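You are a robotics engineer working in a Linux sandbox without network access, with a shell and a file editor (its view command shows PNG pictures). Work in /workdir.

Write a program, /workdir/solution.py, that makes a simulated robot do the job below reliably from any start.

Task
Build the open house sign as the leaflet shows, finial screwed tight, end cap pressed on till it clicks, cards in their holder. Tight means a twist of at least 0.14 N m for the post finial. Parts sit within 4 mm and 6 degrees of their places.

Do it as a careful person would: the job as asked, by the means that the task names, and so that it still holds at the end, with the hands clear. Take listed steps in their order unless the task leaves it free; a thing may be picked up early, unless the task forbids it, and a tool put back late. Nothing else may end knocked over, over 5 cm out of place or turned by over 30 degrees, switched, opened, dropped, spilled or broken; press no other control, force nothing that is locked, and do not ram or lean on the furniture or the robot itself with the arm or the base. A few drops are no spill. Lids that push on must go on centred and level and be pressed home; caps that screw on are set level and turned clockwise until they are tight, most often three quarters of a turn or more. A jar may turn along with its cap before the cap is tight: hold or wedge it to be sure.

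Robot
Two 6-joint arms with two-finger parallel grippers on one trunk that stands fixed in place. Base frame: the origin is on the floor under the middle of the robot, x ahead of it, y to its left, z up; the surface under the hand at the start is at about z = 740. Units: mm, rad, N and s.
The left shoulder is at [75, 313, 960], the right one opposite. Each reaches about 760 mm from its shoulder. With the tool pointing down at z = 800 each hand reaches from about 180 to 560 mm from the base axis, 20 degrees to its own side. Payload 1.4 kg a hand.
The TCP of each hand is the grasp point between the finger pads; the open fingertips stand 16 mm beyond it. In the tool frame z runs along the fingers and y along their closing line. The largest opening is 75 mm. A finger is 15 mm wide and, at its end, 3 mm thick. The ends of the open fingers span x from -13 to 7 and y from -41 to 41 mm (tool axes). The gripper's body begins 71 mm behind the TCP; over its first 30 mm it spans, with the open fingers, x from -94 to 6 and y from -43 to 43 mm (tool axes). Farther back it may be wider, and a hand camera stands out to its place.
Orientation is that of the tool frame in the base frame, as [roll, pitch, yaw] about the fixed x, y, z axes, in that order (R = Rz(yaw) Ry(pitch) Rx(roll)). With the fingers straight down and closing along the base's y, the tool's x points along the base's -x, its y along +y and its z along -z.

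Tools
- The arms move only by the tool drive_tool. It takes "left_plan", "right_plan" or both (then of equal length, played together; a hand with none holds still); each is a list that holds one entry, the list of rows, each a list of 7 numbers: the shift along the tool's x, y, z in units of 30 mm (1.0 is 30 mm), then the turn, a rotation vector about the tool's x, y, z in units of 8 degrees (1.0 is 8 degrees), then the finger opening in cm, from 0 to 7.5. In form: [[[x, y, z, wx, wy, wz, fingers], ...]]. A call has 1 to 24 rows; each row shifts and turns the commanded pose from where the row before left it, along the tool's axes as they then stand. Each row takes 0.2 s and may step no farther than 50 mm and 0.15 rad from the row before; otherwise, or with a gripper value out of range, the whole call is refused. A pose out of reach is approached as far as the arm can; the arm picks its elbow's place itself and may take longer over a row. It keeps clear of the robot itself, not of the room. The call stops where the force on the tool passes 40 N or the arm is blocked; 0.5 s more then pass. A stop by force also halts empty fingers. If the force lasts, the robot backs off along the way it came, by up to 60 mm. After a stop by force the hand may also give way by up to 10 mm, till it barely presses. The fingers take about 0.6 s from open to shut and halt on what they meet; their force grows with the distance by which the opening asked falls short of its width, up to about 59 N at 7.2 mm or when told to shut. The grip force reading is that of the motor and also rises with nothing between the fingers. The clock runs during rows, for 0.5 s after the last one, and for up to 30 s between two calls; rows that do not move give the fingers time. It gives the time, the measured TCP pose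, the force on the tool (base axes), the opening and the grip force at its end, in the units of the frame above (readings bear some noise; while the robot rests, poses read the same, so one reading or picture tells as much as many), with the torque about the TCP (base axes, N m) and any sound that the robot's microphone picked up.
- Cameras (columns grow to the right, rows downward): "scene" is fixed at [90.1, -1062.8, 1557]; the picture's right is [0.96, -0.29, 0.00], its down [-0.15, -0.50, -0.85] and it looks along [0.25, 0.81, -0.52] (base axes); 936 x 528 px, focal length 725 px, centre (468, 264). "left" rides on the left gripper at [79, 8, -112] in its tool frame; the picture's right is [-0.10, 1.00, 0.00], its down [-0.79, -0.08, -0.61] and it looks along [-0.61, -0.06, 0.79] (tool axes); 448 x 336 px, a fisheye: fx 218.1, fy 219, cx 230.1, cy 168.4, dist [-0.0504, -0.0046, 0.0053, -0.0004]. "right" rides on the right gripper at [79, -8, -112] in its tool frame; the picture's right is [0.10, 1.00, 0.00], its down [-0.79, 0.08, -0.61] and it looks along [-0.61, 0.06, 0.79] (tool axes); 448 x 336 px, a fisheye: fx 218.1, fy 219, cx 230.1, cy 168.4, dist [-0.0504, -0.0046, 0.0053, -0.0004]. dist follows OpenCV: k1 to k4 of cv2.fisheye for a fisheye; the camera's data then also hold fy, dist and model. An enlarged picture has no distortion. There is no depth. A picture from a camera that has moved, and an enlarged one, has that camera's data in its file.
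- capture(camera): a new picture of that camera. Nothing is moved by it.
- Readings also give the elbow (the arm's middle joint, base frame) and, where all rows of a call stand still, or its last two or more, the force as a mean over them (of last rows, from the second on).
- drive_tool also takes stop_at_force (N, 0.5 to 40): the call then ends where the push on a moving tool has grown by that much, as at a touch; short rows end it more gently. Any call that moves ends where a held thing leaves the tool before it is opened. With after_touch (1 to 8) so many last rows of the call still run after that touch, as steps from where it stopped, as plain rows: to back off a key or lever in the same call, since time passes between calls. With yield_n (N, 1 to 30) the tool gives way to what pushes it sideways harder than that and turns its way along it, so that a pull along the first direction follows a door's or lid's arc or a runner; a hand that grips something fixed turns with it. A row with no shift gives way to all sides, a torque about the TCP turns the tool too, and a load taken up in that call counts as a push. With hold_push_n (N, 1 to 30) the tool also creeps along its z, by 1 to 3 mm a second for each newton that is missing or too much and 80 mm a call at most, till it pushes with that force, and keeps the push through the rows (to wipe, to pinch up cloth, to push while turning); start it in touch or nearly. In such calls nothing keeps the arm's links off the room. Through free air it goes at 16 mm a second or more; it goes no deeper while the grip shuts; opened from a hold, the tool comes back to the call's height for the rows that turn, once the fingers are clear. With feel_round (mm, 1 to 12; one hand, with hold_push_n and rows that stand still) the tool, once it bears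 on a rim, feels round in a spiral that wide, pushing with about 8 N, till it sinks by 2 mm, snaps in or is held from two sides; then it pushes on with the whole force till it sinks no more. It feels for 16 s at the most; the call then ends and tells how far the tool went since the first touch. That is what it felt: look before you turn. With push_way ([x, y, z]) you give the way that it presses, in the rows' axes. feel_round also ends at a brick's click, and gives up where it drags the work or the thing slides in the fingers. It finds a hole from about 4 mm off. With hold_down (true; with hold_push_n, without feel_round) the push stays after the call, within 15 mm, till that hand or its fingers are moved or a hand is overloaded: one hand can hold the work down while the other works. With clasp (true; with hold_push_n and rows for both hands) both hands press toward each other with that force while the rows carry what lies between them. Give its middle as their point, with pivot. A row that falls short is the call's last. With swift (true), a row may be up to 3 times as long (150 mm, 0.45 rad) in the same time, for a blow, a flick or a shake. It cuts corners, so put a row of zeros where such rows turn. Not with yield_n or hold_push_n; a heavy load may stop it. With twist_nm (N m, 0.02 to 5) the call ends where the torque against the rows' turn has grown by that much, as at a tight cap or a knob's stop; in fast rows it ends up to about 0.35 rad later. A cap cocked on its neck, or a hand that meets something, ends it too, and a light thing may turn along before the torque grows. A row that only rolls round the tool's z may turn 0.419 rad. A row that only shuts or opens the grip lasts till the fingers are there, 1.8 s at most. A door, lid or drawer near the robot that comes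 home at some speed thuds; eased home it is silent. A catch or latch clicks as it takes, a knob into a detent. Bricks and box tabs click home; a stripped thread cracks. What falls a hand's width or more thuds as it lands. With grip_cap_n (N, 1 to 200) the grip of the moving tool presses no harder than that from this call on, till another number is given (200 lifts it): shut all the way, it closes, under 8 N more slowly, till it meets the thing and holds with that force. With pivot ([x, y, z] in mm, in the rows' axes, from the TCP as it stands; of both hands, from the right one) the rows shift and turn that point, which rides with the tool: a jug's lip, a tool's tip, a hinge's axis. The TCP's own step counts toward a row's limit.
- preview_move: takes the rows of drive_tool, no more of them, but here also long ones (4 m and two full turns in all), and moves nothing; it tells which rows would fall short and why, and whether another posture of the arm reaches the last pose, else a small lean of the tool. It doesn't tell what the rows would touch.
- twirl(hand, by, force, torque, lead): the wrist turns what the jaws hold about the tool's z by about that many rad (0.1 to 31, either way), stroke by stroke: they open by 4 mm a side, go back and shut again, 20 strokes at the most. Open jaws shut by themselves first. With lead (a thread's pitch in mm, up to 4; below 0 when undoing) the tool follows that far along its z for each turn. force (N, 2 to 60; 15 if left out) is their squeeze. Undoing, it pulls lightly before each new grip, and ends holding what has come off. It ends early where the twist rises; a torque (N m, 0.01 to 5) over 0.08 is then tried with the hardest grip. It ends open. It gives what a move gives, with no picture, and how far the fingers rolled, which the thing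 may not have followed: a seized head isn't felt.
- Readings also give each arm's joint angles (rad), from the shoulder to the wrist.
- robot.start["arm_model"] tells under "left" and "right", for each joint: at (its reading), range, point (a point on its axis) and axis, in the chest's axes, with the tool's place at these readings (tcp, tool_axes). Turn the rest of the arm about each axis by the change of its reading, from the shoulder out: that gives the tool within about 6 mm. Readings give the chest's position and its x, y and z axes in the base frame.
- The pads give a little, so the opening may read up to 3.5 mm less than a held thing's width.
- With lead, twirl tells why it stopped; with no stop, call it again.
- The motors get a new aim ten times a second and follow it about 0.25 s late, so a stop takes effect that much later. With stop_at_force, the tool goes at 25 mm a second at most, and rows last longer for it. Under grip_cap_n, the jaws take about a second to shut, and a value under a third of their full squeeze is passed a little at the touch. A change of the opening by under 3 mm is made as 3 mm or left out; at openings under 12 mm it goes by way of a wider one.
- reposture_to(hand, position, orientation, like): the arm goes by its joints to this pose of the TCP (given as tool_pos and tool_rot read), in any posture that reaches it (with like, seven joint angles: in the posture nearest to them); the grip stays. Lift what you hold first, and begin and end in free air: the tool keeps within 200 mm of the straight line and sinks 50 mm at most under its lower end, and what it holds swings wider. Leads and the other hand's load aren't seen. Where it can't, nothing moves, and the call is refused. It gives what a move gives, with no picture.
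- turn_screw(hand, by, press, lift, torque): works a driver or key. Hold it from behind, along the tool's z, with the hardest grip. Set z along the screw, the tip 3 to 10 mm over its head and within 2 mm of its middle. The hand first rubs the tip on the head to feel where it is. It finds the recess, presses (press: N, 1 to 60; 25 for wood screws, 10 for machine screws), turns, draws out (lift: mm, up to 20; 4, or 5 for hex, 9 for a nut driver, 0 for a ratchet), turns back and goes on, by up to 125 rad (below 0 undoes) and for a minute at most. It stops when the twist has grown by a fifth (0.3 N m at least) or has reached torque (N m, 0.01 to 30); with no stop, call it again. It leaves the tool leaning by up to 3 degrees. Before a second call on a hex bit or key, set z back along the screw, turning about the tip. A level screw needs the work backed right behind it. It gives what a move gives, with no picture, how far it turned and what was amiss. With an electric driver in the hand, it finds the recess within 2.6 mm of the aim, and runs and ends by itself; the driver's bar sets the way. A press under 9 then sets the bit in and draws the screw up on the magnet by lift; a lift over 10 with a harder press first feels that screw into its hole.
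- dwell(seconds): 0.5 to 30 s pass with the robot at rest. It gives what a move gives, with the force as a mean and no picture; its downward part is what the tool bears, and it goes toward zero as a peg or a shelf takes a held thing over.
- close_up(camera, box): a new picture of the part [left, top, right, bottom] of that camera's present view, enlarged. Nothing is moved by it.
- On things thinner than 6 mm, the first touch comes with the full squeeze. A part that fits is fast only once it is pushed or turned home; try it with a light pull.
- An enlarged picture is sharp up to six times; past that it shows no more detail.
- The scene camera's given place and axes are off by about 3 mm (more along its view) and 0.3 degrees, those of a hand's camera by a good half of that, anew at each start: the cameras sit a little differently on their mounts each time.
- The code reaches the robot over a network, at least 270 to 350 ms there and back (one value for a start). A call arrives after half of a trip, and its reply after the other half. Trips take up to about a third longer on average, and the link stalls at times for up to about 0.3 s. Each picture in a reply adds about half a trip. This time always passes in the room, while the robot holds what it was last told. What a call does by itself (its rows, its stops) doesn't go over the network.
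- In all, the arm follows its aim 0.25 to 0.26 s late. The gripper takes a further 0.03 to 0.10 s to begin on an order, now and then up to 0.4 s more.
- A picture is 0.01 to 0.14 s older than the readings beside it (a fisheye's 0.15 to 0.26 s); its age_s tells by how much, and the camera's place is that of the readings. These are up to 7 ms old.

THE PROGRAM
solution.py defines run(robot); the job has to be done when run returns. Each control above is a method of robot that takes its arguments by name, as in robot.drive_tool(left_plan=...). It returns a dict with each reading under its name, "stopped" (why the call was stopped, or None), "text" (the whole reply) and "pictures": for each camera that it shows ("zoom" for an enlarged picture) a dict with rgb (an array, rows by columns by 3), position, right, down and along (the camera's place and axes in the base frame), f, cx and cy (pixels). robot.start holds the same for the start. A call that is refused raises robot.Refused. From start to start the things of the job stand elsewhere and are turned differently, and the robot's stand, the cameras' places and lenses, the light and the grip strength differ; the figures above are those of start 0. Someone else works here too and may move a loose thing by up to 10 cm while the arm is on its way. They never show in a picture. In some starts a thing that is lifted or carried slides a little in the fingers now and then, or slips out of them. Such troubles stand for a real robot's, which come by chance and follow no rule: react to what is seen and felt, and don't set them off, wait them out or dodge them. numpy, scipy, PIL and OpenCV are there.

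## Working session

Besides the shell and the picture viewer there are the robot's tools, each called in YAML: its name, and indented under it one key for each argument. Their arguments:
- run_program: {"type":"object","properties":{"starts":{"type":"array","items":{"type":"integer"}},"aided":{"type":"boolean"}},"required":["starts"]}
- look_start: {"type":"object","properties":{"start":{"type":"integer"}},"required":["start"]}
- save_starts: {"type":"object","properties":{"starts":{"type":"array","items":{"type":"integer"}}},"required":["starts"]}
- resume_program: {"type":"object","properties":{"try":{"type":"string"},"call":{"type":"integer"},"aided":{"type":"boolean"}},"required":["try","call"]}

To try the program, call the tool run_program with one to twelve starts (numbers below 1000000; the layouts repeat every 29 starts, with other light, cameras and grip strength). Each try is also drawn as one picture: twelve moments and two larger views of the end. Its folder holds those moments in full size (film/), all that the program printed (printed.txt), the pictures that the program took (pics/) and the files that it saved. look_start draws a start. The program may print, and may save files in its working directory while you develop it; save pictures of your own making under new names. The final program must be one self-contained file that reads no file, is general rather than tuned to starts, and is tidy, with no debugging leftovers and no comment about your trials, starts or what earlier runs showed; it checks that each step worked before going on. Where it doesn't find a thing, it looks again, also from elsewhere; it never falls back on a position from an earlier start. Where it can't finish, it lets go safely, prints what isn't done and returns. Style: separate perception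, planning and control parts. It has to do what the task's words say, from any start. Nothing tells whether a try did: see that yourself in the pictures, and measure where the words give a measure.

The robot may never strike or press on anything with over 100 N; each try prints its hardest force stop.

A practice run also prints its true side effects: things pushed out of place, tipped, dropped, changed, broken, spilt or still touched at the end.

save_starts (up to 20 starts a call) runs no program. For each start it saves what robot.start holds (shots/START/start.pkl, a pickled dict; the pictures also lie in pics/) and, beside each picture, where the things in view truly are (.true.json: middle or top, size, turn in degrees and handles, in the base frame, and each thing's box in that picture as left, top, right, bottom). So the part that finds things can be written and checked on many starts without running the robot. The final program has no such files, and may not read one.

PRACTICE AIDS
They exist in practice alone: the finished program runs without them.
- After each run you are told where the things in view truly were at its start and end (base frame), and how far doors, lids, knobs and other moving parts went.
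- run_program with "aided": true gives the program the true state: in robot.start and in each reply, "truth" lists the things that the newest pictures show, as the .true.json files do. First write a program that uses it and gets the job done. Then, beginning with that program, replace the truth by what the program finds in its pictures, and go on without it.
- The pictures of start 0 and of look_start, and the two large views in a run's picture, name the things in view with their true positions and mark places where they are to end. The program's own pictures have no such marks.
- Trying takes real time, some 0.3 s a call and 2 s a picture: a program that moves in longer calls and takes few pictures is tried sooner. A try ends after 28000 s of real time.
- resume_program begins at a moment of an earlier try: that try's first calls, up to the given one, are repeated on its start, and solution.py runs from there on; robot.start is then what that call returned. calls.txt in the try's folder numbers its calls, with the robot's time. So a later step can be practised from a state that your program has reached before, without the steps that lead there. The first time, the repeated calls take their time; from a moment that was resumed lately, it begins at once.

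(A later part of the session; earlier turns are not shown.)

```bash
cd /workdir && cat src/70_job.py
```

```text
# ======================================================================================
# The job
# ======================================================================================

STEPS = ("post", "arm", "peg", "panel", "cap", "rider", "finial", "holder", "cards")


class Worker:
    """Fetches parts and brings them to their seats."""

    def __init__(self, robot):
        self.belief = RobotBelief(robot.start)
        self.eyes, self.hands = Eyes(robot, self.belief), Hands(robot, self.belief)
        self.built = ["base"]

    # ---- getting about

    def obstacles(self, side):
        load = self.belief.load(side)
        return surroundings(self.belief.poses(), load and load[0]) + self.belief.bodies(OTHER[side])

    def path(self, side, goal):
        belief, space = self.belief, Space(self.obstacles(side))
        arm, gap, load = belief.arms[side], max(belief.gap[side], self.hands.opening[side]), belief.load(side)
        if Space(belief.bodies(OTHER[side])).of_arm(arm, goal[None], gap, load)[0] < 0:
            return None
        return find_path(arm, space, gap, load, belief.q[side], goal)

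    def park(self, side):
        if np.abs(self.belief.q[side] - PARKED[side]).max() > 0.1:
            self.follow_path(side, self.path(side, PARKED[side]))

    def follow_path(self, side, path):
        if path is None:
            raise Trouble(f"the {side} arm finds no free way")
        self.hands.go(side, path, pace=0.8 if self.belief.load(side) else 1.0)

    def travel(self, side, goal):
        path = self.path(side, goal)
        if path is None and not self.belief.load(OTHER[side]):
            self.park(OTHER[side])
            path = self.path(side, goal)
        self.follow_path(side, path)

    def make_room(self, side, tools):
        """Parks the other arm if it is near poses that this hand is to take."""
        q = self.belief.arms[side].solve(np.array(tools))[0]
        if Space(self.belief.bodies(OTHER[side])).of_arm(self.belief.arms[side], q, WIDEST).min() < AMPLE:
            self.park(OTHER[side])

    # ---- looking

    def check_sign(self, views):
        for name in self.built[1:]:
            self.belief.loosen(name, spread(0.1, 0.15))
        base = self.belief["base"]
        return self.eyes.follow(views, self.built, [on_table(base, 0.2, 0.06), on_table(base, 5, 2)])

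    def check_lying(self, name, camera):
        shape, at = PARTS[name].shape, self.belief[name]
        views = [self.eyes.whole(camera)] + self.eyes.close(camera, apply(at, shape.middle), min(shape.radius, 60) + 15)
        self.check_sign(views)
        return self.eyes.follow(views, [name], [on_table(at, 0.5, 0.5), on_table(at, 6, 8, 1)])

    def check_held(self, name, side, views):
        if self.belief.gap[side] < min(width for _, _, width, _ in PARTS[name].pinches) - 3.6:
            raise Trouble(f"the {name} has slipped out of the hand")
        back = adjoint(inv(self.belief.local[name]))
        slips = [spread((0.5, 0.15, 0.5), np.array([0.3, 1, 0.3])), spread((3, 1, 3), np.array([1.5, 5, 1.5])),
                 spread((8, 1, 8), np.array([3, 15, 3]))]
        return self.eyes.follow(views, [name], [back @ slip @ back.T for slip in slips], least=0.2)

    def look_at_held(self, name, side):
        shape = PARTS[name].shape
        middle = apply(self.belief[name], shape.middle)
        views = [self.eyes.whole(side), *self.eyes.close(side, self.belief[side][:3, 3], shape.radius + 20)]
        for camera in ("scene", OTHER[side]):
            if self.eyes.in_sight(camera, apply(self.belief[name], part_skin(name)), name) > 0.3:
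                views += self.eyes.close(camera, middle, shape.radius + 20)
        self.check_sign(views)
        self.check_held(name, side, views)

    # ---- taking

    def close_on(self, name, side, grasp):
        width = grasp.widths[0]
        gap = self.hands.grip(side, 0, 25 if name == "cards" else 200)
        trace("gap", gap, width)
        if not width - 4 < gap < width + 2.5:
            raise Trouble(f"the fingers shut to {gap:.0f} mm on the {name}")
        held = self.belief.relative(name, side)[0]
        pinch = apply(held, grasp.tools[0][:3, 3])
        held = shifted(turned(held, swing(held[:3, :3] @ grasp.tools[0][:3, 1], Y), pinch), -pinch[1] * Y)
        back = adjoint(inv(held))
        self.belief.put(name, held, back @ spread(1.5, np.array([1.5, 2, 1.5])) @ back.T, side)

    def come_up(self, name, move, look):
        """Brings the open fingers round a part; look checks where the part is."""
        side = move.side
        self.belief.reframe(name, move.part)
        on_part = inv(self.belief[name]) @ move.part @ move.grasp.tools[0]

        def tool_at(depth):
            return self.belief[name] @ on_part @ pose(depth * Z)

        roomy = Space(self.obstacles(side)).of_hand(tool_at(-APPROACH)[None], 50)[0] > 8
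        self.hands.opening[side] = max(move.gap, 50 * roomy)
        self.travel(side, self.hands.joints_for(side, tool_at(-APPROACH)))
        look()
        self.hands.opening[side] = move.gap
        glide = Glide(self.hands, side, side, tool_at)
        glide.home_in(10 - APPROACH, 2.5, tries=2)
        glide.steer_to(-16)
        glide.steer_to(-6)
        look()
        glide.home_in(0, 1.0, tries=3)

    def take(self, name, move):
        def look():
            if not self.check_lying(name, side):
                raise Trouble(f"the {name} isn't where it was")

        side, tool = move.side, move.part @ move.grasp.tools[0]
        self.make_room(side, [tool, tool @ pose(-APPROACH * Z)])
        self.come_up(name, move, look)
        self.close_on(name, side, move.grasp)
        self.hands.reach(side, shifted(self.belief[side], LIFT * Z), step=6)
        self.look_at_held(name, side)
        trace("held", unscrew(self.belief.local[name] @ move.grasp.tools[0]) / (1, 1, 1, DEG, DEG, DEG))

    def let_go(self, side):
        self.hands.grip(side, max(self.belief.gap[side] + OPEN_TO_LEAVE + 2, 16))
        self.hands.reach(side, self.belief[side] @ pose(-APPROACH * Z), step=8)

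    def hand_over(self, name, side, move):
        def look():
            middle, radius = apply(self.belief[name], PARTS[name].shape.middle), PARTS[name].shape.radius + 10
            self.check_held(name, side, [view for camera in SIDES for view in self.eyes.close(camera, middle, radius)]
                            + [self.eyes.whole(move.side)])

        tool = move.part @ inv(self.belief.local[name])
        self.make_room(side, [tool])
        self.travel(side, self.hands.joints_for(side, tool))
        self.come_up(name, replace(move, part=self.belief[name]), look)
        self.close_on(name, move.side, move.grasp)
        self.let_go(side)
        self.look_at_held(name, move.side)

    def set_down(self, name, side, move):
        def tool_at(depth):
            return shifted(move.part, -depth * Z) @ inv(self.belief.local[name])

        self.make_room(side, [tool_at(-LIFT), tool_at(0)])
        self.travel(side, self.hands.joints_for(side, tool_at(-LIFT)))
        self.look_at_held(name, side)
        glide = Glide(self.hands, side, side, tool_at)
        for depth in (-16, -9, -4):
            glide.steer_to(depth)
        glide.press_to(1, 1.5)
        glide.relax()
        lying = shifted(move.part, (self.belief[name] - move.part)[:3, 3] * (1, 1, 0))
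        self.belief.put(name, lying, on_table(lying, 2, 3, 0.5))
        self.let_go(side)
        if not self.check_lying(name, side):
            raise Trouble(f"the {name} didn't stay where it was set down")

    # ---- placing

    def watch(self, side, spots, tools, way):
        """Brings the other hand's camera to see spots from across this hand's line of sight."""
        belief, other = self.belief, OTHER[side]
        arm = belief.arms[side]
        sweep = [body for q in arm.solve(np.array(tools))[0] for body in arm.bodies(q, belief.gap[side] + OPEN_TO_LEAVE)]
        own = unit(belief[f"{side} camera"][:3, 3] - spots.mean(0))
        blind = unit(own - way * (own @ way))
        options = viewpoints(belief, other, spots, self.obstacles(other), self.obstacles(other) + sweep,
                             lambda ways: -1.5 * (ways @ blind) ** 2 - (ways @ own) ** 2 + 2 * np.minimum(ways[:, 2], 0.55))
        self.hands.opening[other] = WIDEST
        for q in options[:4]:
            path = self.path(other, q)
            if path is not None:
                return self.follow_path(other, path)

    def views_of(self, spot, side):
        views = [view for camera in (side, OTHER[side]) for view in (self.eyes.whole(camera), *self.eyes.close(camera, spot, 60))]
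        return views + (self.eyes.close("scene", spot, 80) if self.eyes.in_sight("scene", spot + 25 * circle(8)) > 0.4 else [])

    def look_at_joint(self, name, glide, pressing=False):
        self.belief.loosen(glide.side, pressing * spread(1.5, 0.6))
        views = self.views_of(glide.point, glide.side)
        self.check_sign(views)
        self.check_held(name, glide.side, views)
        trace("seen", glide.depth, glide.miss(glide.depth), difference(self.belief[name], glide.pose_at(0) @ glide.askew)[3:] / DEG)

    def depth_under_load(self, name, glide):
        """How deep a part is seen to be while the arm bends under a push."""
        unbent = self.belief.local[glide.side]
        self.look_at_joint(name, glide, pressing=True)
        depth = glide.depth
        self.belief.local[glide.side] = unbent
        self.belief.loosen(glide.side, spread(0.5, 0.15))
        return depth

    def free_corners(self, name, glide):
        """The corners of a part's nose with which there is room to lead."""
        if PARTS[name].corner is None:
            return []
        belief, side, options = self.belief, glide.side, glide.corners(PARTS[name].corner)
        tools = np.array([glide.leaning(corner) for corner in options]) @ inv(belief.local[name])
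        costs = sweep_costs(belief.arms[side], Space(self.obstacles(side)), belief.gap[side],
                            [(glide.pose_at(depth) @ tools, 0) for depth in (-STANDOFF, 3)], slack=2.0)
        return list(itertools.compress(options, np.isfinite(costs)))

    def enter(self, name, glide, mouth):
        """Gets a part's nose into the mouth that lies at the given depth."""
        part, corners_left = PARTS[name], self.free_corners(name, glide)
        enough = mouth + part.bite
        for attempt in range(10):
            corner = corners_left[attempt // 2 % len(corners_left)] if corners_left and attempt % 5 < 4 else None
            if not mouth:
                glide.line_up(-STANDOFF, pose() if corner is None else glide.leaning(corner))
            glide.steer_to(mouth - 11)
            glide.steer_to(mouth - 8)
            self.look_at_joint(name, glide)
            glide.steer_to(mouth - 5)
            glide.home_in(mouth - 2.5, 0.6 if corner is None else 1.2)
            if corner is None:
                glide.press_to(mouth + 3, 1, attempt % 2)
            else:
                glide.edge_in(corner, min(10, part.travel + 2))
            if glide.depth < enough + 3:
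                glide.press_to(min(glide.depth + 4, part.travel + 1), 2.5, 1.5)
            if self.depth_under_load(name, glide) > enough:
                trace("ENTERED", name, attempt)
                return
            glide.back_to(mouth - STANDOFF)
        raise Trouble(f"the {name} doesn't go in")

    def push_home(self, name, glide, goal):
        """Pushes a part as deep as the goal; harder, and with a wiggle, only where it sticks."""
        efforts = [(1.5, 0), (3, 1), (4, 2), (6, 1.5), (6, 2.5), (9, 2)]
        while efforts:
            start = glide.depth
            stuck = glide.press_to(min(start + 12, goal + 1), *efforts[0]) < start + 5
            if (stuck or glide.depth > goal - 1) and self.depth_under_load(name, glide) > goal - 1.2:
                return glide.relax()
            if stuck:
                efforts.pop(0)
        raise Trouble(f"the {name} doesn't go home")

    def place(self, name, side, move):
        part, belief, hands = PARTS[name], self.belief, self.hands
        belief.reframe(name, belief[name] @ inv(move.part) @ belief[part.host] @ part.seat)

        def part_at(depth):
            return belief[part.host] @ shifted(part.seat, (depth - part.travel) * part.way + part.lift * Z)

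        def tool_at(depth):
            return part_at(depth) @ inv(belief.local[name])

        way, goal = belief[part.host][:3, :3] @ part.way, part.travel - part.spare
        tools = [tool_at(-STANDOFF), tool_at(goal / 2), tool_at(goal), tool_at(goal) @ pose(-APPROACH * Z)]
        self.make_room(side, tools)
        self.travel(side, hands.joints_for(side, tools[0]))
        mouth = apply(belief[part.host] @ part.seat, part.noses[0]) - way * (part.travel + 4)
        self.watch(side, mouth + 12 * circle(5) @ rot(swing(Z, way)).T, tools, way)
        checkpoint(self, name + " lined up")
        glide = Glide(hands, side, name, part_at)
        glide.nose = np.array(part.noses[0], float)
        self.look_at_joint(name, glide)
        for glide.nose in np.array(part.noses, float):
            mouth = norm(glide.nose - part.noses[0])
            while glide.asked < mouth - STANDOFF - 5:
                glide.press_to(min(glide.asked + 25, mouth - STANDOFF))
            self.enter(name, glide, mouth)
        {"cap": self.press_on, "finial": self.screw_on}.get(name, self.push_home)(name, glide, goal)
        belief.hang(name, part.host)
        trace("released at", unscrew(inv(part.seat) @ belief.local[name]) / (1, 1, 1, DEG, DEG, DEG))
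        belief.put(name, part.seat, spread(1.5, 1), part.host)
        self.let_go(side)
        views = self.views_of(apply(belief[name], part.shape.middle), side)
        self.check_sign(views)
        ok = self.eyes.follow(views, [name], [spread(0, 0), spread(5, 3)])
        trace("PLACED", name, ok, unscrew(inv(part.seat) @ belief.local[name]) / (1, 1, 1, DEG, DEG, DEG))
        self.built.append(name)
        if name == "finial":
            self.tighten(name)

    def press_on(self, name, glide, goal):
        """Presses a part on till it clicks, while the other hand holds the post and pushes back."""
        belief, hands, side, other = self.belief, self.hands, glide.side, OTHER[glide.side]
        glide.relax()
        brace = plan_brace(other, belief.arms[other], belief.poses(), glide.point, glide.way)
        trace("brace", brace.cost, strain_costs(belief.arms[side], belief[side], glide.way))
        self.come_up("post", brace, lambda: self.check_sign([self.eyes.whole(other), *self.eyes.close(other, belief[other][:3, 3], 80)]))
        hands.grip(other, 0)
        hands.grip(side, 0)
        at_ease, hands.heard = dict(hands.aim), ""
        bends = {side: glide.push(1), other: -hands.bends(other, belief[other][:3, 3]) @ glide.way}
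        for force in (8, 16, 22, 27, 32, 37, 42, 46):
            hands.drive({hand: at_ease[hand] + np.linspace(force - 4, force, 4)[:, None] * bends[hand] for hand in SIDES})
            trace("cap", force, glide.depth, glide.miss(glide.depth), [hands.reply[f"{hand}_contact_force"] for hand in SIDES])
            if "click" in hands.heard or "snap" in hands.heard:
                break
        hands.relax(*SIDES)
        self.look_at_joint(name, glide)
        self.let_go(other)

    def screw_on(self, name, glide, goal):
        glide.press_to(glide.depth + 3, 3, 1)
        self.look_at_joint(name, glide)
        glide.relax()

    def tighten(self, name):
        """Turns a part clockwise, stroke by stroke, till it sits on its host and withstands the twist."""
        belief, hands = self.belief, self.hands
        move, stroke = plan_stroke(name, belief.arms, belief.poses())
        side = move.side
        trace("stroke", side, move.cost, stroke / DEG, move.grasp.tools[0][2])
        angles = np.linspace(0, stroke, int(stroke / (7 * DEG)) + 2)
        on_seat = (inv(belief[PARTS[name].host] @ PARTS[name].seat) @ move.part)[:3, :3] @ axis_turns(2, -angles)

        def height():
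            return (belief.local[name] - PARTS[name].seat)[2, 3]

        def tools():
            return belief[PARTS[name].host] @ PARTS[name].seat @ pose(height() * Z, on_seat) @ move.grasp.tools[0]

        def look():
            belief.loosen(name, spread((0, 0, 0.5), 0))
            self.check_sign(self.views_of(belief[name][:3, 3], side))
            trace("height", height(), [DEV["truth"]["finial"][k] for k in ("centre", "yaw", "tilt")], DEV["truth"]["base"]["yaw"])

        self.park(OTHER[side])
        self.watch(side, belief[name][:3, 3] + 25 * circle(5), [*tools()[::4], *tools()[::4] @ pose(-APPROACH * Z)], Z)
        self.come_up(name, move, look)
        for k in range(int(9 * 2 * np.pi / stroke)):
            slow = height() < 1.0
            trace("gap", hands.grip(side, 0, 12 if slow else 8))
            q = hands.joints_for(side, tools())
            aims = q[1:] + hands.lead(side, np.diff(q, axis=0))
            if not slow:
                hands.drive({side: aims})
            for j in range(0, len(aims), 4) if slow else ():
                done = hands.drive({side: aims[j:j + 4]}, pace=0.25, twist_nm=0.2)
                self.eyes.whole(side)
                trace("turn", k, j * 7, done, (np.array(hands.reply[f"{side}_torque"]) * 100).round(), [DEV["truth"]["finial"][k] for k in ("centre", "yaw", "tilt")], DEV["truth"]["base"]["yaw"])
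                if not done:
                    DEV["stops"] = DEV.get("stops", 0) + 1
                    break
            hands.grip(side, move.gap)
            hands.go(side, q[:norm(q - belief.q[side]).argmin() + 1][::-1])
            belief.local[name] = shifted(belief.local[name], -stroke / (2 * np.pi) * Z * (not slow))
            if slow or k % 4 == 3 or height() < 1.5:
                look()
            if DEV.get("stops", 0) > 3:
                break
        self.let_go(side)

    def advance(self, name):
        """Makes the next move that brings a part nearer to its seat."""
        belief, side = self.belief, self.belief.parent[name]
        routes = Routes(name, belief.arms, belief.poses())
        if side is None:
            move = routes.first_move()
        else:
            move = routes.next_move(side, Grasps(inv(belief.local[name])[None], np.array([belief.gap[side] + 1]), np.zeros(1)))
        trace("MOVE", name, move.kind, side or move.side, move.cost)
        if not np.isfinite(move.cost):
            raise Trouble(f"no way is found to bring the {name} to its place")
        if side is None:
            self.take(name, move)
        else:
            {"place": self.place, "hand over": self.hand_over, "set down": self.set_down}[move.kind](name, side, move)
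        checkpoint(self, name + " " + move.kind)
```

```bash
cd /workdir && cat src/20_kin.py src/30_view.py
```

```text
# ======================================================================================
# Models: the robot
# ======================================================================================

SIDES = ("left", "right")
OTHER = dict(zip(SIDES, SIDES[::-1]))
WIDEST = 75.0
FINGERTIP = 16.0


def boxes(*ends):
    shape = Shape()
    for low, high in ends:
        shape.solid(corners(low, high), ANY)
    return shape


def make_finger(side):
    """A finger of the shut gripper, in the tool's frame."""
    def cut(z, x_low, x_high, y_low, y_high):
        return [(x, side * y, z) for x in (x_low, x_high) for y in (y_low, y_high)]

    cuts = [cut(FINGERTIP, -5, 6, 0, 3), cut(-8, -28, 6.5, 0, 6.5), cut(-44, -70, 7, 0, 20), cut(-55, -96, 7, 0, 25),
            cut(-74, -96, 8, 0, 26)]
    finger = Shape()
    for near, far in zip(cuts, cuts[1:]):
        finger.solid(np.array(near + far, float), BLACK)
    return finger


FINGERS = {side: make_finger(side) for side in (-1, 1)}
PALM = boxes(((-94, -48, -92), (11, 48, -68)), ((-74, -30, -200), (-14, 30, -90)))
CAMERA_BOOM = boxes(((-14, -12, -135), (80, 12, -118)), ((76, -21, -138), (104, 21, -106)))
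LIMBS = {
    1: boxes(((-42, -45, -60), (42, 45, 305))),
    2: boxes(((-40, -45, -40), (60, 45, 90)), ((40, -35, 28), (278, 35, 92))),
    3: boxes(((-32, -42, -32), (45, 42, 70)), ((36, -42, -25), (112, 42, 100))),
}
STAND = (boxes(((-140, -490, 835), (130, 490, 900)), ((-110, -55, 0), (60, 55, 1500)), ((-110, -90, 1500), (220, 90, 1900))),
         pose())


def axis_turns(axis, angles):
    i, j = (axis + 1) % 3, (axis + 2) % 3
    out = np.zeros(np.shape(angles) + (3, 3))
    out[..., axis, axis] = 1
    out[..., i, i] = out[..., j, j] = np.cos(angles)
    out[..., j, i] = np.sin(angles)
    out[..., i, j] = -out[..., j, i]
    return out


def hand_bodies(tool, gap, boom=True):
    fingers = [(finger, tool @ pose(side * gap / 2 * Y)) for side, finger in FINGERS.items()]
    return fingers + [(PALM, tool)] + [(CAMERA_BOOM, tool)] * boom


class Kinematics:
    """One arm. Its six angles are zero with the upper arm upright and the tool pointing ahead.

    flaws says how the arm differs from its drawing: the offsets of the six joints, the twist of
    its foot, and how far joints 2 to 5 sag for each N m. With no flaws it is the arm as read.
    """

    AXES = (2, 1, 1, 1, 2, 0)
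    LINKS = np.array([[0, 0, 0], [20, 0, 0], [0, 0, 264], [245, 0, 60], [74, 0, 0], [0, 0, 0]], float)
    TOOL = pose((166.3, 0, -44), rot(Y * np.pi / 2))
    WEIGHTS = ((1, 14.4, (0, 0, 132)), (2, 9.6, (122, 0, 54)), (3, 4.6, (58, 0, 54)), (4, 3.9, (0, 0, 0)),
               (5, 5.4, (75, 0, 0)))
    READ_ZERO = np.array([0, 0, np.pi / 2, 0, np.pi / 2, 0])
    READ_INDEX = [0, 1, 3, 4, 5, 6]
    LEAST_FOLD = 0.2

    def __init__(self, side, start):
        model = start["arm_model"][side]
        mirror = -1 if side == "left" else 1
        self.origin = np.array(start["chest position"]) + np.array(model["point"][0]) * (1, 1, 0)
        self.signs = np.array([mirror, 1, 1, 1, -mirror, mirror])
        ends = self.angles(np.transpose(model["range"]))
        self.low, self.high = ends.min(0), ends.max(0)
        self.straight = -np.arctan2(self.LINKS[3, 0], self.LINKS[3, 2])
        self.low[2] = self.straight + self.LEAST_FOLD
        self.flaws = np.zeros(16)

    def angles(self, readings):
        return (np.array(readings)[..., self.READ_INDEX] - self.READ_ZERO) * self.signs

    def foot(self):
        return pose(self.origin) @ screw(self.flaws[6:12])

    def chain(self, angles):
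        frame, out = self.foot(), []
        for j, axis in enumerate(self.AXES):
            frame = frame @ pose(self.LINKS[j], axis_turns(axis, angles[..., j]))
            out.append(frame)
        return out + [frame @ self.TOOL]

    def loads(self, q):
        """The torques (N m) that the arm's weight puts on its joints."""
        frames, torques = self.chain(q), np.zeros(q.shape)
        for link, weight, at in self.WEIGHTS:
            centre = (frames[link] @ pose(at))[..., :3, 3]
            for j in range(1, min(link, 4) + 1):
                lever, axis = centre - frames[j][..., :3, 3], frames[j][..., :3, self.AXES[j]]
                torques[..., j] += weight / 1000 * (lever[..., 0] * axis[..., 1] - lever[..., 1] * axis[..., 0])
        return torques

    def play(self, q):
        """How far the joints truly are from their readings."""
        return self.flaws[:6] + self.loads(q) * np.r_[0, self.flaws[12:], 0] if self.flaws.any() else 0.0

    def frames(self, q):
        """The frames of the six links and of the tool."""
        q = np.asarray(q, float)
        return self.chain(q + self.play(q))

    def tool(self, q):
        return self.frames(q)[-1]

    def bodies(self, q, gap, boom=True):
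        frames = self.frames(q)
        return [(shape, frames[link]) for link, shape in LIMBS.items()] + hand_bodies(frames[-1], gap, boom)

    def jacobian(self, q, point=None):
        """The tool's twist (shift of a point or the TCP, then turn) for a unit turn of each joint."""
        frames = self.frames(q)
        point = frames[-1][:3, 3] if point is None else point
        axes = np.array([f[:3, a] for f, a in zip(frames, self.AXES)])
        return np.vstack([np.cross(axes, [point - f[:3, 3] for f in frames[:6]]).T, axes.T])

    def solve(self, tool):
        """Joint angles for tool poses, and the room left to the nearest limit (below 0: out of reach)."""
        wrist = inv(self.foot()) @ tool @ inv(self.TOOL)
        at = wrist[..., :3, 3]
        yaw = np.arctan2(at[..., 1], at[..., 0])
        axes = axis_turns(2, -yaw) @ wrist[..., :3, :3]
        pitch = np.arctan2(-axes[..., 2, 0], axes[..., 0, 0])
        bend = np.arcsin(np.clip(axes[..., 1, 0], -1, 1))
        roll = np.arctan2(-axes[..., 1, 2], axes[..., 1, 1])
        out = np.hypot(at[..., 0], at[..., 1]) - self.LINKS[1, 0] - self.LINKS[4, 0] * np.cos(pitch)
        up = at[..., 2] + self.LINKS[4, 0] * np.sin(pitch)
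        upper, fore = self.LINKS[2, 2], norm(self.LINKS[3])
        cosine = (out ** 2 + up ** 2 - upper ** 2 - fore ** 2) / (2 * upper * fore)
        fold = np.arccos(np.clip(cosine, -1, 1))
        shoulder = np.arctan2(out, up) - np.arctan2(fore * np.sin(fold), upper + fore * np.cos(fold))
        elbow = fold + self.straight
        angles = np.stack([yaw, shoulder, elbow, wrap(pitch - shoulder - elbow), bend, roll], -1)
        q = angles - self.play(angles - self.play(angles))
        room = np.minimum(q - self.low, self.high - q).min(-1)
        return q, np.minimum(room, np.where(cosine < 1, np.inf, 1 - self.LEAST_FOLD - cosine))


# ======================================================================================
# Perception: pictures and colours
# ======================================================================================

# For each paint: its log red/green and log blue/green beyond those of the table (mean and
# covariance), and the range of its brightness as a multiple of the table's.
PALETTE = np.array([np.concatenate(row) for _, row in sorted({
    GREEN: ((0.0, 0.0), (0.03, 0.035, 0.0), (0.25, 1.5)),
    WHITE: ((0.115, 0.10), (0.035, 0.045, 0.2), (0.48, 3.0)),
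    BROWN: ((0.35, -0.07), (0.08, 0.08, -0.5), (0.15, 0.85)),
    TAN: ((0.30, -0.26), (0.06, 0.1, -0.6), (0.36, 1.6)),
    BRASS: ((0.3, -0.55), (0.1, 0.22, -0.3), (0.12, 2.4)),
    TEAL: ((-0.25, 0.15), (0.17, 0.08, -0.6), (0.25, 1.0)),
    RED: ((0.85, -0.12), (0.26, 0.16, -0.3), (0.3, 1.6)),
    BLACK: ((0.11, 0.1), (0.055, 0.075, 0.2), (0.1, 0.55)),
    LABEL: ((0.25, -0.31), (0.05, 0.09, -0.3), (0.55, 1.8)),
    ANY: ((0.0, 0.0), (99, 99, 0.0), (1e-3, 1e3)),
}.items())], np.float32)


def tone(rgb):
    """Log red/green, log blue/green and log brightness."""
    logs = np.log(rgb + np.float32(4))
    return np.stack([logs[..., 0] - logs[..., 1], logs[..., 2] - logs[..., 1], np.log(rgb.mean(-1) + 4)], -1)


def camera_pose(data):
    axes = np.array([data["right"], data["down"], data["along"]]).T
    return pose(data["position"], Rotation.from_matrix(axes).as_matrix())


class Picture:
    """A picture with its lens; points are given in the camera's frame."""

    def __init__(self, data, table_tone=None):
        self.rgb = np.asarray(data["rgb"], np.float32)
        self.size = np.array(self.rgb.shape[1::-1])
        self.focal = np.array([data["f"], data.get("fy", data["f"])])
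        self.centre = np.array([data["cx"], data["cy"]]) - 0.5
        self.bulge = np.r_[data["dist"][::-1], 1] if data.get("model") == "fisheye" else None
        self.table_tone = self.find_table_tone(table_tone)

    def find_table_tone(self, expected):
        """The tone of the green table top, against which the other colours are judged."""
        tones = tone(cv2.resize(self.rgb, None, fx=0.2, fy=0.2, interpolation=cv2.INTER_AREA)).reshape(-1, 3)
        tones = tones[tones[:, 2] > min(np.log(45), np.median(tones[:, 2]) - 0.01)]
        if expected is None:
            greenness = -1.5 * tones[:, 0] - 0.5 * tones[:, 1] - np.abs(tones[:, 0] - tones[:, 1]) / 4
            expected = np.median(tones[greenness >= np.percentile(greenness, 92)], 0)
        green = norm(tones[:, :2] - expected[:2]) < 0.06
        if green.mean() < 0.04:
            return np.r_[expected[:2], np.log(105)]
        return np.r_[np.median(tones[green, :2], 0), np.percentile(tones[green, 2], 65)]

    def likeness(self, rgb, paints):
        """From 0 to 1: how well colours agree with paints."""
        mean_a, mean_b, wide_a, wide_b, tie, darkest, brightest = np.moveaxis(PALETTE[paints], -1, 0)
        tones = tone(rgb) - self.table_tone.astype(np.float32)
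        grain = 1.2 / (rgb.mean(-1) + 4)
        a, b = (tones[..., 0] - mean_a) / np.hypot(wide_a, grain), (tones[..., 1] - mean_b) / np.hypot(wide_b, grain)
        shade = np.maximum(np.maximum(np.log(darkest) - tones[..., 2], tones[..., 2] - np.log(brightest)), 0)
        misfit = (a * a + b * b - 2 * tie * a * b) / (1 - tie * tie) + (shade / 0.12) ** 2
        return 1 / (1 + (misfit / 9) ** 2)

    def project(self, points):
        if self.bulge is None:
            flat = points[..., :2] / np.maximum(points[..., 2:], 1e-3)
        else:
            angle = np.arctan2(norm(points[..., :2]), points[..., 2])
            flat = unit(points[..., :2]) * (angle * np.polyval(self.bulge, np.minimum(angle, 1.6) ** 2))[..., None]
        return flat * self.focal + self.centre

    def rays(self, pixels):
        flat = (pixels - self.centre) / self.focal
        if self.bulge is None:
            return unit(np.concatenate([flat, np.ones_like(flat[..., :1])], -1))
        angles = np.linspace(0, 1.6, 200)
        angle = np.interp(norm(flat), angles * np.polyval(self.bulge, angles ** 2), angles)[..., None]
        return np.concatenate([unit(flat) * np.sin(angle), np.cos(angle)], -1)

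    def shows(self, pixels, margin=4):
        inside = ((pixels > margin) & (pixels < self.size - 1 - margin)).all(-1)
        return inside if self.bulge is None else inside & (norm((pixels - self.centre) / self.focal) < 0.98)

    def colours(self, pixels):
        """The colours at an array (rows by columns by 2) of pixels."""
        return cv2.remap(self.rgb, pixels.astype(np.float32), None, cv2.INTER_LINEAR, borderMode=cv2.BORDER_REPLICATE)


def cast(things, rays):
    """Distance and paint of the first hit along rays; things are (shape, pose in the camera's frame)."""
    far, paint = np.full(len(rays), np.inf), np.full(len(rays), ANY)
    for shape, frame in things:
        reach, colour = shape.cast(inv(frame)[:3, 3], rays @ frame[:3, :3])
        paint, far = np.where(reach < far, colour, paint), np.minimum(far, reach)
    return far, paint


# ======================================================================================
# Perception: fitting a shape's edges to pictures
# ======================================================================================

class Probes:
    """The visible edge points of a shape, each with the picture's best edges across it.

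    gain: how far each point moves across its edge (pixels) for a twist of the shape.
    offsets, merits: where the candidate edges lie and how well they suit (0 to 1).
    worth: how surely an edge is to be seen there.
    """

    CANDIDATES = 4

    def __init__(self, picture, shape, frame, others, covariance, most):
        sharp, points, tangents, blur, numbers = shape.outline(inv(frame)[:3, 3])
        seen = apply(frame, points)
        pixels = picture.project(seen)
        along = picture.project(apply(frame, points + shape.STEP * tangents)) - pixels
        length = norm(along) * (picture.shows(pixels) & (seen[:, 2] > 20))
        spacing = max(3.0, length.sum() / most)
        pick = np.flatnonzero(np.diff(np.floor(np.cumsum(length) / spacing), prepend=0) > 0)
        self.count = len(pick)
        if not self.count:
            return
        sharp = apply(frame, sharp[pick])
        across = unit(along[pick]) @ np.array([[0, 1], [-1, 0]])
        slopes = np.stack([dot(picture.project(seen[pick] + 0.1 * axis) - pixels[pick], across) / 0.1
                           for axis in np.eye(3)], -1)
        aside = unit(slopes) * np.maximum(0.9, 2 / np.maximum(norm(slopes), 0.1))[:, None]
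        far, paint = cast([(shape, frame), *others], unit(np.vstack([sharp, sharp - aside, sharp + aside])))
        far, paint = far.reshape(3, -1), paint.reshape(3, -1)
        free = (far[0] > norm(sharp) - 0.6) & (far[1:].min(0) > norm(sharp) - 25)
        pick, slopes, paints = pick[free], slopes[free], paint[1:, free]
        self.count = len(pick)
        if not self.count:
            return
        self.pixels, own, plain = pixels[pick], slopes @ frame[:3, :3], paints[0] != paints[1]
        self.gain = np.hstack([own, np.cross(points[pick], own)])
        self.worth = np.where(plain, 1.0, 0.45)
        self.noise = np.hypot(np.where(plain, 0.4, 0.55), norm(slopes) * np.hypot(blur[pick], 0.08))
        _, edge, counts = np.unique(numbers[pick], return_inverse=True, return_counts=True)
        self.weights = 1 / (self.noise ** 2 * (1 + counts[edge] / 4))  # one edge's points share much of their error
        doubt = np.sqrt(np.maximum(dot(self.gain @ covariance, self.gain), 0))
        self.search(picture, across[free], paints, int(np.clip(3 * np.percentile(doubt, 90) + 4, 6, 90)))

    def search(self, picture, across, paints, reach):
        steps = np.arange(-reach - 4, reach + 5)
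        line = self.pixels[:, None] + steps[:, None] * across[:, None]
        along = across[:, None] @ np.array([[0, -1.3], [1.3, 0]])
        before, middle, after = (picture.colours(line + k * along) for k in (-1, 0, 1))
        profile = (before + middle + after) / 3
        slope = norm(ndimage.gaussian_filter1d(profile, 0.9, axis=1, order=1))
        sideways = norm(ndimage.uniform_filter1d(after - before, 3, axis=1)) / 2.6
        contrast = slope / (profile.mean(-1) + 40)
        merit = contrast ** 2 / (contrast ** 2 + 0.02 ** 2) / (1 + (sideways / (0.45 * slope + 0.3)) ** 4)
        smooth = ndimage.uniform_filter1d(profile, 2, axis=1)
        left, top, right = slope[:, 3:-5], slope[:, 4:-4], slope[:, 5:-3]
        merit = merit[:, 4:-4] * ((top > left) & (top >= right)) * picture.shows(line[:, 4:-4], 2)
        merit *= top / (ndimage.maximum_filter1d(top, 7, axis=1) + 1e-6)
        for colours, paint in ((smooth[:, 2:-6], paints[0]), (smooth[:, 7:-1], paints[1])):
            merit *= 0.15 + 0.85 * picture.likeness(colours, paint[:, None])
        peaks = steps[4:-4] + np.clip(0.5 * (right - left) / np.maximum(2 * top - left - right, 1e-6), -0.5, 0.5)
        best = np.argsort(-merit * (1 - 0.3 * np.abs(steps[4:-4]) / reach), axis=1)[:, :self.CANDIDATES]
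        self.offsets, self.merits = np.take_along_axis(peaks, best, 1), np.take_along_axis(merit, best, 1)


class Match:
    """The probes of several shapes and pictures, all moved by one vector of errors."""

    def __init__(self, probes, twists):
        """twists: for each set of probes, the matrix that turns the errors into its shape's twist."""
        self.gain = np.vstack([each.gain @ twist for each, twist in zip(probes, twists)])
        self.offsets, self.merits, self.noise, self.weights, self.worth = (
            np.concatenate([getattr(each, field) for each in probes]).astype(np.float32)
            for field in ("offsets", "merits", "noise", "weights", "worth"))

    def pull(self, moves, slack=0.0):
        """For moves of the points (pixels): the support that each finds, and the way to that edge."""
        moves, sharpness = moves.astype(np.float32), -0.5 / (np.float32(slack) ** 2 + (2 * self.noise) ** 2)
        support, gaps = np.zeros_like(moves), np.zeros_like(moves)
        for offsets, merits in zip(self.offsets.T, self.merits.T):
            here = merits * np.exp(np.maximum(sharpness * (offsets - moves) ** 2, -30))
            support, gaps = np.maximum(here, support), np.where(here > support, offsets - moves, gaps)
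        return support, gaps

    def best_errors(self, covariance, present, searching):
        """The best supported errors under a Gaussian belief; the probes were laid at the present ones.

        A search climbs from many drawn guesses, else it climbs from the present errors alone.
        """
        values, vectors = np.linalg.eigh(covariance)
        root = vectors * np.sqrt(np.maximum(values, 0))
        values, vectors = np.linalg.eigh(root.T @ (self.gain.T @ self.gain) @ root / len(self.gain))
        root = root @ vectors[:, values >= min(0.02 ** 2, values[-1])]
        gain, start, size = self.gain @ root, -self.gain @ present, root.shape[1]
        worth = self.worth * min(1.0, 120 / self.worth.sum())

        def fittest(guesses, slack, count):
            scores = self.pull(start + guesses @ gain.T, slack)[0] @ worth - 0.5 * dot(guesses, guesses)
            return guesses[np.argsort(-scores)[:count]]

        guesses, slack, doubt = np.linalg.lstsq(gain, -start, rcond=None)[0][None], 1.0, np.sqrt(abs(values.sum()))
        if searching and doubt > 1:
            drawn = np.random.default_rng(0).normal(size=(int(min(60 * doubt, 1200)), size))
            drawn *= np.linspace(0.5, 1.5, len(drawn))[:, None] * (values[-size:] > 0.3)
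            slack = min(doubt / 4, 10.0) + 0.5
            guesses = np.vstack([guesses, fittest(drawn, slack, 20)])
        for slack in [*np.geomspace(slack, 0.5, 9 if searching else 3), 0, 0]:
            support, gaps = self.pull(start + guesses @ gain.T, slack)
            weighted = gain.T * (support * self.weights / (1 + (slack / 4 / self.noise) ** 2))[:, None]
            guesses = guesses + np.linalg.solve(weighted @ gain + np.eye(size),
                                                weighted @ gaps[..., None] - guesses[..., None])[..., 0]
        return root @ fittest(guesses, 0, 1)[0]
```

```bash
cd /workdir && cat src/35_belief.py src/38_eyes.py src/50_space.py src/52_path.py
```

```text
# ======================================================================================
# Perception: what is known of where things are
# ======================================================================================

class Belief:
    """A tree of frames with one covariance of all their errors, each a twist in the frame's own axes."""

    def __init__(self):
        self.local, self.parent, self.slots = {}, {}, {}
        self.covariance = np.zeros((0, 0))

    def enter(self, name, covariance):
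        """Gives a name errors that are independent of all others."""
        if name not in self.slots:
            self.slots[name] = slice(len(self.covariance), len(self.covariance) + len(covariance))
            self.covariance = np.pad(self.covariance, (0, len(covariance)))
        slot = self.slots[name]
        self.covariance[slot, :] = self.covariance[:, slot] = 0
        self.loosen(name, covariance)

    def loosen(self, name, covariance):
        self.covariance[self.slots[name], self.slots[name]] += covariance

    def put(self, name, frame, covariance, parent=None):
        self.local[name], self.parent[name] = frame, parent
        self.enter(name, covariance)

    def forget(self, name):
        self.local.pop(name, None)
        self.parent.pop(name, None)

    def locate(self, name):
        """A frame's pose in the room, and its twist for each error."""
        if name is None:
            return pose(), np.zeros((6, len(self.covariance)))
        above, twist = self.locate(self.parent[name])
        twist = adjoint(inv(self.local[name])) @ twist
        twist[:, self.slots[name]] += np.eye(6)
        return above @ self.local[name], twist

    def __getitem__(self, name):
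        return self.locate(name)[0]

    def relative(self, name, to):
        (frame, twist), (origin, origin_twist) = self.locate(name), self.locate(to)
        return inv(origin) @ frame, twist - adjoint(inv(frame) @ origin) @ origin_twist

    def hang(self, name, parent):
        """From now on the frame moves with another parent."""
        frame, twist = self.relative(name, parent)
        change = np.eye(len(self.covariance))
        change[self.slots[name]] = twist
        self.local[name], self.parent[name], self.covariance = frame, parent, change @ self.covariance @ change.T

    def reframe(self, name, like):
        """Describes a symmetric part by that one of its equal poses which is most like a given pose."""
        wanted = inv(self[name]) @ like
        turn = max(PARTS[name].turns, key=lambda each: (each * wanted).sum())
        change = np.eye(len(self.covariance))
        change[self.slots[name], self.slots[name]] = adjoint(inv(turn))
        self.local[name], self.covariance = self.local[name] @ turn, change @ self.covariance @ change.T

    def poses(self):
        return {name: self[name] for name in self.local if name in PARTS}

    def corrected(self, errors=None):
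        """A copy with errors put right."""
        out = copy.deepcopy(self)
        if errors is not None:
            out.correct(errors)
        return out

    def correct(self, errors):
        for name in self.local:
            self.local[name] = self.local[name] @ screw(errors[self.slots[name]])

    def adopt(self, other):
        self.__dict__.update(other.__dict__)


class RobotBelief(Belief):
    """A belief that also holds the hands, whose poses follow from the joints, and the cameras."""

    FLAWS = np.r_[np.array([0, 0.4, 0, 0, 0, 0]) * DEG, 0, 0, -1.6, np.array([0, -1, 0, 0.04, 0.04, 0.45, 0.95]) * DEG]
    FLAW_DOUBTS = np.r_[np.array([0.8, 0.8, 0.6, 2.2, 2, 5]) * DEG, 7, 6, 2.5,
                        np.array([0.2, 0.5, 0.1, 0.03, 0.03, 0.25, 0.4]) * DEG]
    HAND_DOUBT = spread(0.8, 0.18)

    def __init__(self, start):
        super().__init__()
        self.arms = {side: Kinematics(side, start) for side in SIDES}
        self.q, self.gap, self.wrists = {}, {}, {}
        self.put("scene camera", camera_pose(start["pictures"]["scene"]), spread((3, 3, 6), 0.3))
        for side, arm in self.arms.items():
            self.q[side] = arm.angles(start[f"{side}_joint angles"])
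            mount = inv(arm.tool(self.q[side])) @ camera_pose(start["pictures"][side])
            arm.flaws = self.FLAWS.copy()
            self.enter(f"{side} arm", np.diag(self.FLAW_DOUBTS ** 2))
            self.put(side, pose(), self.HAND_DOUBT, f"{side} arm")
            self.put(f"{side} camera", mount, spread(1.5, 0.2), side)
        self.read(start)

    def read(self, reply):
        """Takes in new readings. What the arm's model leaves unexplained changes as the arm moves."""
        for side, arm in self.arms.items():
            q, slot = arm.angles(reply[f"{side}_joint angles"]), self.slots[side]
            moved = np.abs(q - self.q[side]).max()
            if moved > 0:
                kept = 0.85 * np.exp(-moved / 0.3)
                self.covariance[slot, :] *= kept
                self.covariance[:, slot] *= kept
                self.loosen(side, (1 - kept ** 2) * self.HAND_DOUBT)
                self.local[side] = screw(kept * unscrew(self.local[side]))
            self.q[side], self.gap[side] = q, reply[f"{side}_finger_gap"]
        self.follow_joints()

    def follow_joints(self):
        for side, arm in self.arms.items():
            tool = arm.tool(self.q[side])
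            joints = np.kron(np.eye(2), tool[:3, :3].T) @ arm.jacobian(self.q[side])
            sags = (joints * arm.loads(self.q[side]))[:, 1:5]
            self.wrists[f"{side} arm"] = tool, np.hstack([joints, adjoint(inv(tool) @ arm.foot()), sags])

    def locate(self, name):
        if name not in self.wrists:
            return super().locate(name)
        twist = np.zeros((6, len(self.covariance)))
        tool, twist[:, self.slots[name]] = self.wrists[name]
        return tool, twist

    def correct(self, errors):
        super().correct(errors)
        for side, arm in self.arms.items():
            arm.flaws = arm.flaws + errors[self.slots[f"{side} arm"]]
        self.follow_joints()

    def bodies(self, side, boom=True):
        return self.arms[side].bodies(self.q[side], self.gap[side], boom)

    def load(self, side):
        """The part in a hand and its pose there."""
        return next(((name, self.local[name]) for name in PARTS if self.parent.get(name) == side), None)


@dataclass
class View:
    """A picture, the name of its camera's frame, and the robot's bodies as placed in that frame."""

    picture: Picture
    camera: str
    robot: list

    def things(self, belief, poses, *left_out):
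        back = inv(belief[self.camera])
        return self.robot + [(shape, back @ frame) for shape, frame in surroundings(poses, *left_out)]


@dataclass
class Sighting:
    """A belief fitted to pictures: how many edge points were to be seen, and the share that was found."""

    belief: Belief
    expected: float = 0.0
    found: float = 0.0


def surroundings(poses, *left_out):
    return [TABLE, STAND] + [(PARTS[name].shape, frame) for name, frame in poses.items() if name not in left_out]


def fit(belief, views, names, most=160):
    """Fits the edges of parts to pictures, correcting all that their places there depend on."""
    errors = np.zeros(len(belief.covariance))
    for attempt in range(3):
        now, probes, twists = belief.corrected(errors), [], []
        poses = now.poses()
        for view, name in itertools.product(views, names):
            frame, twist = now.relative(name, view.camera)
            doubt = twist @ belief.covariance @ twist.T / (30 if attempt else 1)
            each = Probes(view.picture, PARTS[name].shape, frame, view.things(now, poses, name), doubt, most)
            if each.count:
                probes, twists = probes + [each], twists + [twist]
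        if not probes:
            return Sighting(belief)
        match = Match(probes, twists)
        step = match.best_errors(belief.covariance, errors, searching=not attempt) - errors
        errors += step
        if np.abs(match.gain @ step).max() < 2:
            break
    support, after = match.pull(match.gain @ step)[0], belief.corrected(errors)
    information = (match.gain.T * support * match.weights) @ match.gain
    covariance = np.linalg.solve(np.eye(len(errors)) + belief.covariance @ information, belief.covariance)
    after.covariance = (covariance + covariance.T) / 2
    return Sighting(after, match.worth.sum(), support @ match.worth / match.worth.sum())


# ======================================================================================
# Perception: taking pictures and following parts in them
# ======================================================================================

class Eyes:
    WELL_SEEN, SEEN = 0.55, 0.36  # shares of a part's edge points that are found

    def __init__(self, robot, belief):
        self.robot, self.belief = robot, belief
        self.lenses = {camera: Picture(robot.start["pictures"][camera]) for camera in (*SIDES, "scene")}
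        self.tones = {camera: [lens.table_tone] for camera, lens in self.lenses.items()}

    def view_of(self, camera, picture):
        back = inv(self.belief[f"{camera} camera"])
        robot = [(shape, back @ frame) for side in SIDES for shape, frame in self.belief.bodies(side, side != camera)]
        return View(picture, f"{camera} camera", robot)

    def overview(self, camera):
        """A whole picture that shows much of the table, from which the camera's colour cast is learnt."""
        picture = Picture(self.robot.capture(camera=camera)["pictures"][camera])
        self.tones[camera].append(picture.table_tone)
        return self.view_of(camera, picture)

    def whole(self, camera):
        data = self.robot.capture(camera=camera)["pictures"][camera]
        return self.view_of(camera, Picture(data, np.median(self.tones[camera], 0)))

    def close(self, camera, centre, radius):
        """A list with an enlarged view of a ball in the room; it is empty if the camera looks elsewhere."""
        lens, seen = self.lenses[camera], apply(inv(self.belief[f"{camera} camera"]), centre)
        if seen[2] < 20 or not lens.shows(lens.project(seen)):
            return []
        widest = (lens.size if lens.bulge is None else lens.size[[1, 1]]) / 2 - 0.01
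        half = widest * np.clip(radius / norm(seen) * lens.focal[1] / widest[1], 1 / 6, 0.7)
        middle = np.clip(lens.project(seen), half + 0.005, lens.size - half - 0.005)
        data = self.robot.close_up(camera=camera, box=np.r_[middle - half, middle + half].tolist())["pictures"]["zoom"]
        return [self.view_of(camera, Picture(data, np.median(self.tones[camera], 0)))]

    def in_sight(self, camera, spots, *left_out):
        """The share of spots that nothing hides from a camera."""
        view = self.view_of(camera, self.lenses[camera])
        seen = apply(inv(self.belief[view.camera]), spots)
        free = cast(view.things(self.belief, self.belief.poses(), *left_out), unit(seen))[0] > norm(seen)
        return np.mean(free & view.picture.shows(view.picture.project(seen)) & (seen[:, 2] > 0))

    def follow(self, views, names, doubts, least=SEEN):
        """Fits parts to views, allowing the first of them ever more of a move. False if they aren't where they were."""
        best = Sighting(self.belief, found=-1)
        for doubt in doubts:
            trial = self.belief.corrected()
            trial.loosen(names[0], doubt)
            sighting = fit(trial, views, names)
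            if sighting.found > best.found + 0.05:
                best = sighting
            if best.found > self.WELL_SEEN or best.expected < 15:
                break
        trace_fit(self.belief, best, views, names)
        if best.expected < 15 or best.found < least:
            return False
        self.belief.adopt(best.belief)
        return True


def on_table(frame, mm, degrees, tilt=0.0):
    """The doubt of a pose that may slide and turn on the table."""
    return in_own_axes(frame, spread((mm, mm, tilt / 3), np.array([tilt, tilt, degrees])))


# ======================================================================================
# Planning: free space
# ======================================================================================

AMPLE = 25.0  # clearances are not measured beyond this


def make_hand_skin():
    """Points on the hand, how each moves with the opening, and the room that each needs."""
    def from_tip(points):
        return norm(points - FINGERTIP * Z)

    skins = [(shape.skin(lambda p: 3 + 0.17 * from_tip(p)), side)
             for side, shape in [*FINGERS.items(), (0, PALM), (0, CAMERA_BOOM)]]
    points = np.vstack([skin for skin, _ in skins])
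    return points, np.vstack([np.tile(side * Y / 2, (len(skin), 1)) for skin, side in skins]), 0.04 * from_tip(points)


HAND_SKIN, HAND_SLIDE, HAND_MARGIN = make_hand_skin()
LIMB_SKINS = {link: shape.skin(lambda p: 55) for link, shape in LIMBS.items()}
LIMB_SKINS[1] = LIMB_SKINS[1][LIMB_SKINS[1][:, 2] > 150]


@functools.cache
def part_skin(name):
    return PARTS[name].shape.skin(lambda p: 12)


class Space:
    """Things to keep clear of, as (shape, pose). Clearances are given for whole stacks of poses."""

    def __init__(self, things):
        self.things = [(shape, inv(frame).astype(np.float32)) for shape, frame in things]

    def clearance(self, frames, skin, margins=0.0):
        least, margins = np.full(len(frames), AMPLE), np.broadcast_to(margins, len(skin))
        middle = (skin.min(0) + skin.max(0)) / 2
        radius = (norm(skin - middle) + margins).max()
        frames, skin = frames.astype(np.float32), skin.astype(np.float32)
        for shape, back in self.things:
            local = back @ frames
            outside = np.abs(apply(local, [middle])[:, 0] - shape.middle) - (shape.high - shape.middle)
            near = np.flatnonzero((norm(np.maximum(outside, 0)) < radius + least) & (least > -AMPLE))
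            if len(near):
                points = local[near, :3, :3] @ skin.T + local[near, :3, 3:]
                outside = np.maximum(points - shape.high[:, None], shape.low[:, None] - points).max(1)
                which, point = np.nonzero(outside - margins < least[near, None])
                if len(which):
                    np.minimum.at(least, near[which], shape.distance(points[which, :, point]) - margins[point])
        return least

    def of_hand(self, tools, gap):
        return self.clearance(tools, HAND_SKIN + gap * HAND_SLIDE, HAND_MARGIN)

    def of_limbs(self, frames):
        return np.min([self.clearance(frames[link], skin, 8.0) for link, skin in LIMB_SKINS.items()], 0)

    def of_arm(self, arm, q, gap, load=None):
        """The clearance of a whole arm, also from itself; a load is (part, pose in the tool's frame)."""
        frames = arm.frames(q)
        found, outermost = [self.of_limbs(frames), self.of_hand(frames[-1], gap)], HAND_SKIN[HAND_SKIN[:, 0] > 60]
        if load:
            carried = apply(load[1], part_skin(load[0]))
            found, outermost = found + [self.clearance(frames[-1], carried)], np.vstack([outermost, carried])
        found += [Space([(LIMBS[k], pose())]).clearance(inv(frames[k]) @ frames[-1], outermost) for k in (1, 2)]
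        return np.min(found, 0)


# ======================================================================================
# Planning: paths and viewpoints
# ======================================================================================

MIRRORS = {"left": np.ones(6), "right": np.array([-1, 1, 1, 1, -1, -1])}
PARKED = {side: mirror * (0.35, -0.35, -0.1, 1.35, 0, 0) for side, mirror in MIRRORS.items()}
LOOKOUTS = {side: mirror * [(-0.15, 0.6, -0.35, 1.5, 0.55, 1.65), (-1.0, 0.55, -0.4, 1.2, 0.55, 1.9),
                            (-0.7, -0.05, 0.2, 1.35, 0.2, -0.6)] for side, mirror in MIRRORS.items()}
JOINT_LEVERS = np.array([450, 450, 380, 250, 190, 110])  # about how far the hand goes for a radian of each joint
CLUTTER = Space([(TABLE[0], pose(70 * Z))])              # loose things may have been moved anywhere below this


def joint_line(start, end, step):
    return np.linspace(start, end, int(norm((end - start) * JOINT_LEVERS) / step) + 2)


def find_path(arm, space, gap, load, start, goal):
    """Joint waypoints that keep well clear of everything, except close to both ends; None if there are none."""
    def clearances(q):
        return np.stack([each.of_arm(arm, q, gap, load) for each in (space, CLUTTER)], 1)

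    ends = np.array([start, goal])
    end_clearances, end_places = clearances(ends) - (1.0, 6.0), arm.tool(ends)[:, :3, 3]

    def free(q):
        away = norm(arm.tool(q)[:, None, :3, 3] - end_places)
        needed = np.minimum((end_clearances + away[..., None] * (0.1, 0.2)).min(1), (14, 0))
        return (clearances(q) >= needed).all(1)

    if free(joint_line(start, goal, 8)).all():
        return [goal]
    random = np.random.default_rng(0)
    for count in (120, 400):
        shares = np.clip(random.uniform(-0.4, 1.4, (count, 1)), 0, 1)
        scales = random.choice((0.08, 0.2, 0.5), (count, 1))
        nodes = start + shares * (goal - start) + scales * random.normal((0, -0.9, -0.4, 0, 0, 0), 0.7, (count, 6))
        nodes = np.clip(nodes, arm.low + 0.05, arm.high - 0.05)
        nodes = np.vstack([ends, nodes[free(nodes)]])
        lengths, sound = norm((nodes[:, None] - nodes) * JOINT_LEVERS) + 20, set()
        for _ in range(count):
            before = dijkstra(lengths, indices=1, return_predecessors=True)[1]
            if before[0] < 0:
                break
            chain = [0]
            while chain[-1] != 1:
                chain.append(before[chain[-1]])
            for a, b in zip(chain, chain[1:]):
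                if (a, b) not in sound and not all(free(joint_line(nodes[a], nodes[b], step)).all() for step in (50, 8)):
                    lengths[[a, b], :] *= 1.1
                    lengths[:, [a, b]] *= 1.1
                    lengths[a, b] = lengths[b, a] = np.inf
                    break
                sound.add((a, b))
            else:
                return list(nodes[chain[1:]])
    return None


def gazes(mount, eyes, targets, rolls):
    """Tool poses that put a hand's camera at eyes and show targets in the half of its picture free of fingers."""
    ahead = unit(np.asarray(targets, float) - eyes)
    sideways = unit(np.cross(ahead, -X - Z))
    axes = np.stack([np.cross(sideways, ahead), sideways, ahead], -1) @ axis_turns(2, rolls) @ rot(Y * 14 * DEG)
    return pose(eyes, axes) @ pose(-mount[:3, 3])


def viewpoints(belief, side, spots, hiding, keep_off, liking, reach=(170, 330)):
    """Joint angles, best first, from which a hand's camera sees spots.

    hiding may hide the spots, keep_off must not be touched, liking rates unit directions toward the camera.
    """
    arm, random, centre = belief.arms[side], np.random.default_rng(1), spots.mean(0)
    ways = unit(random.normal(size=(6000, 3)))
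    distances = reach[0] + (reach[1] - reach[0]) * random.exponential(0.6, len(ways))
    eyes = centre + ways * distances[:, None]
    q, room = arm.solve(gazes(belief.local[f"{side} camera"], eyes, centre, random.uniform(-2.2, 2.2, len(ways))))
    q, ways, distances, eyes = (values[room > 0.08] for values in (q, ways, distances, eyes))
    seen = np.mean([cast([(shape, shifted(frame, -spot)) for shape, frame in hiding], unit(eyes - spot))[0] > distances
                    for spot in spots], 0)
    merit = 4 * seen + liking(ways) - distances / 220 - norm((q - belief.q[side]) * JOINT_LEVERS) / 2500
    q = q[np.argsort(-merit)[:300]]
    return q[(Space(keep_off).of_arm(arm, q, WIDEST) >= AMPLE - 3) & (CLUTTER.of_arm(arm, q, WIDEST) > 0)]
```

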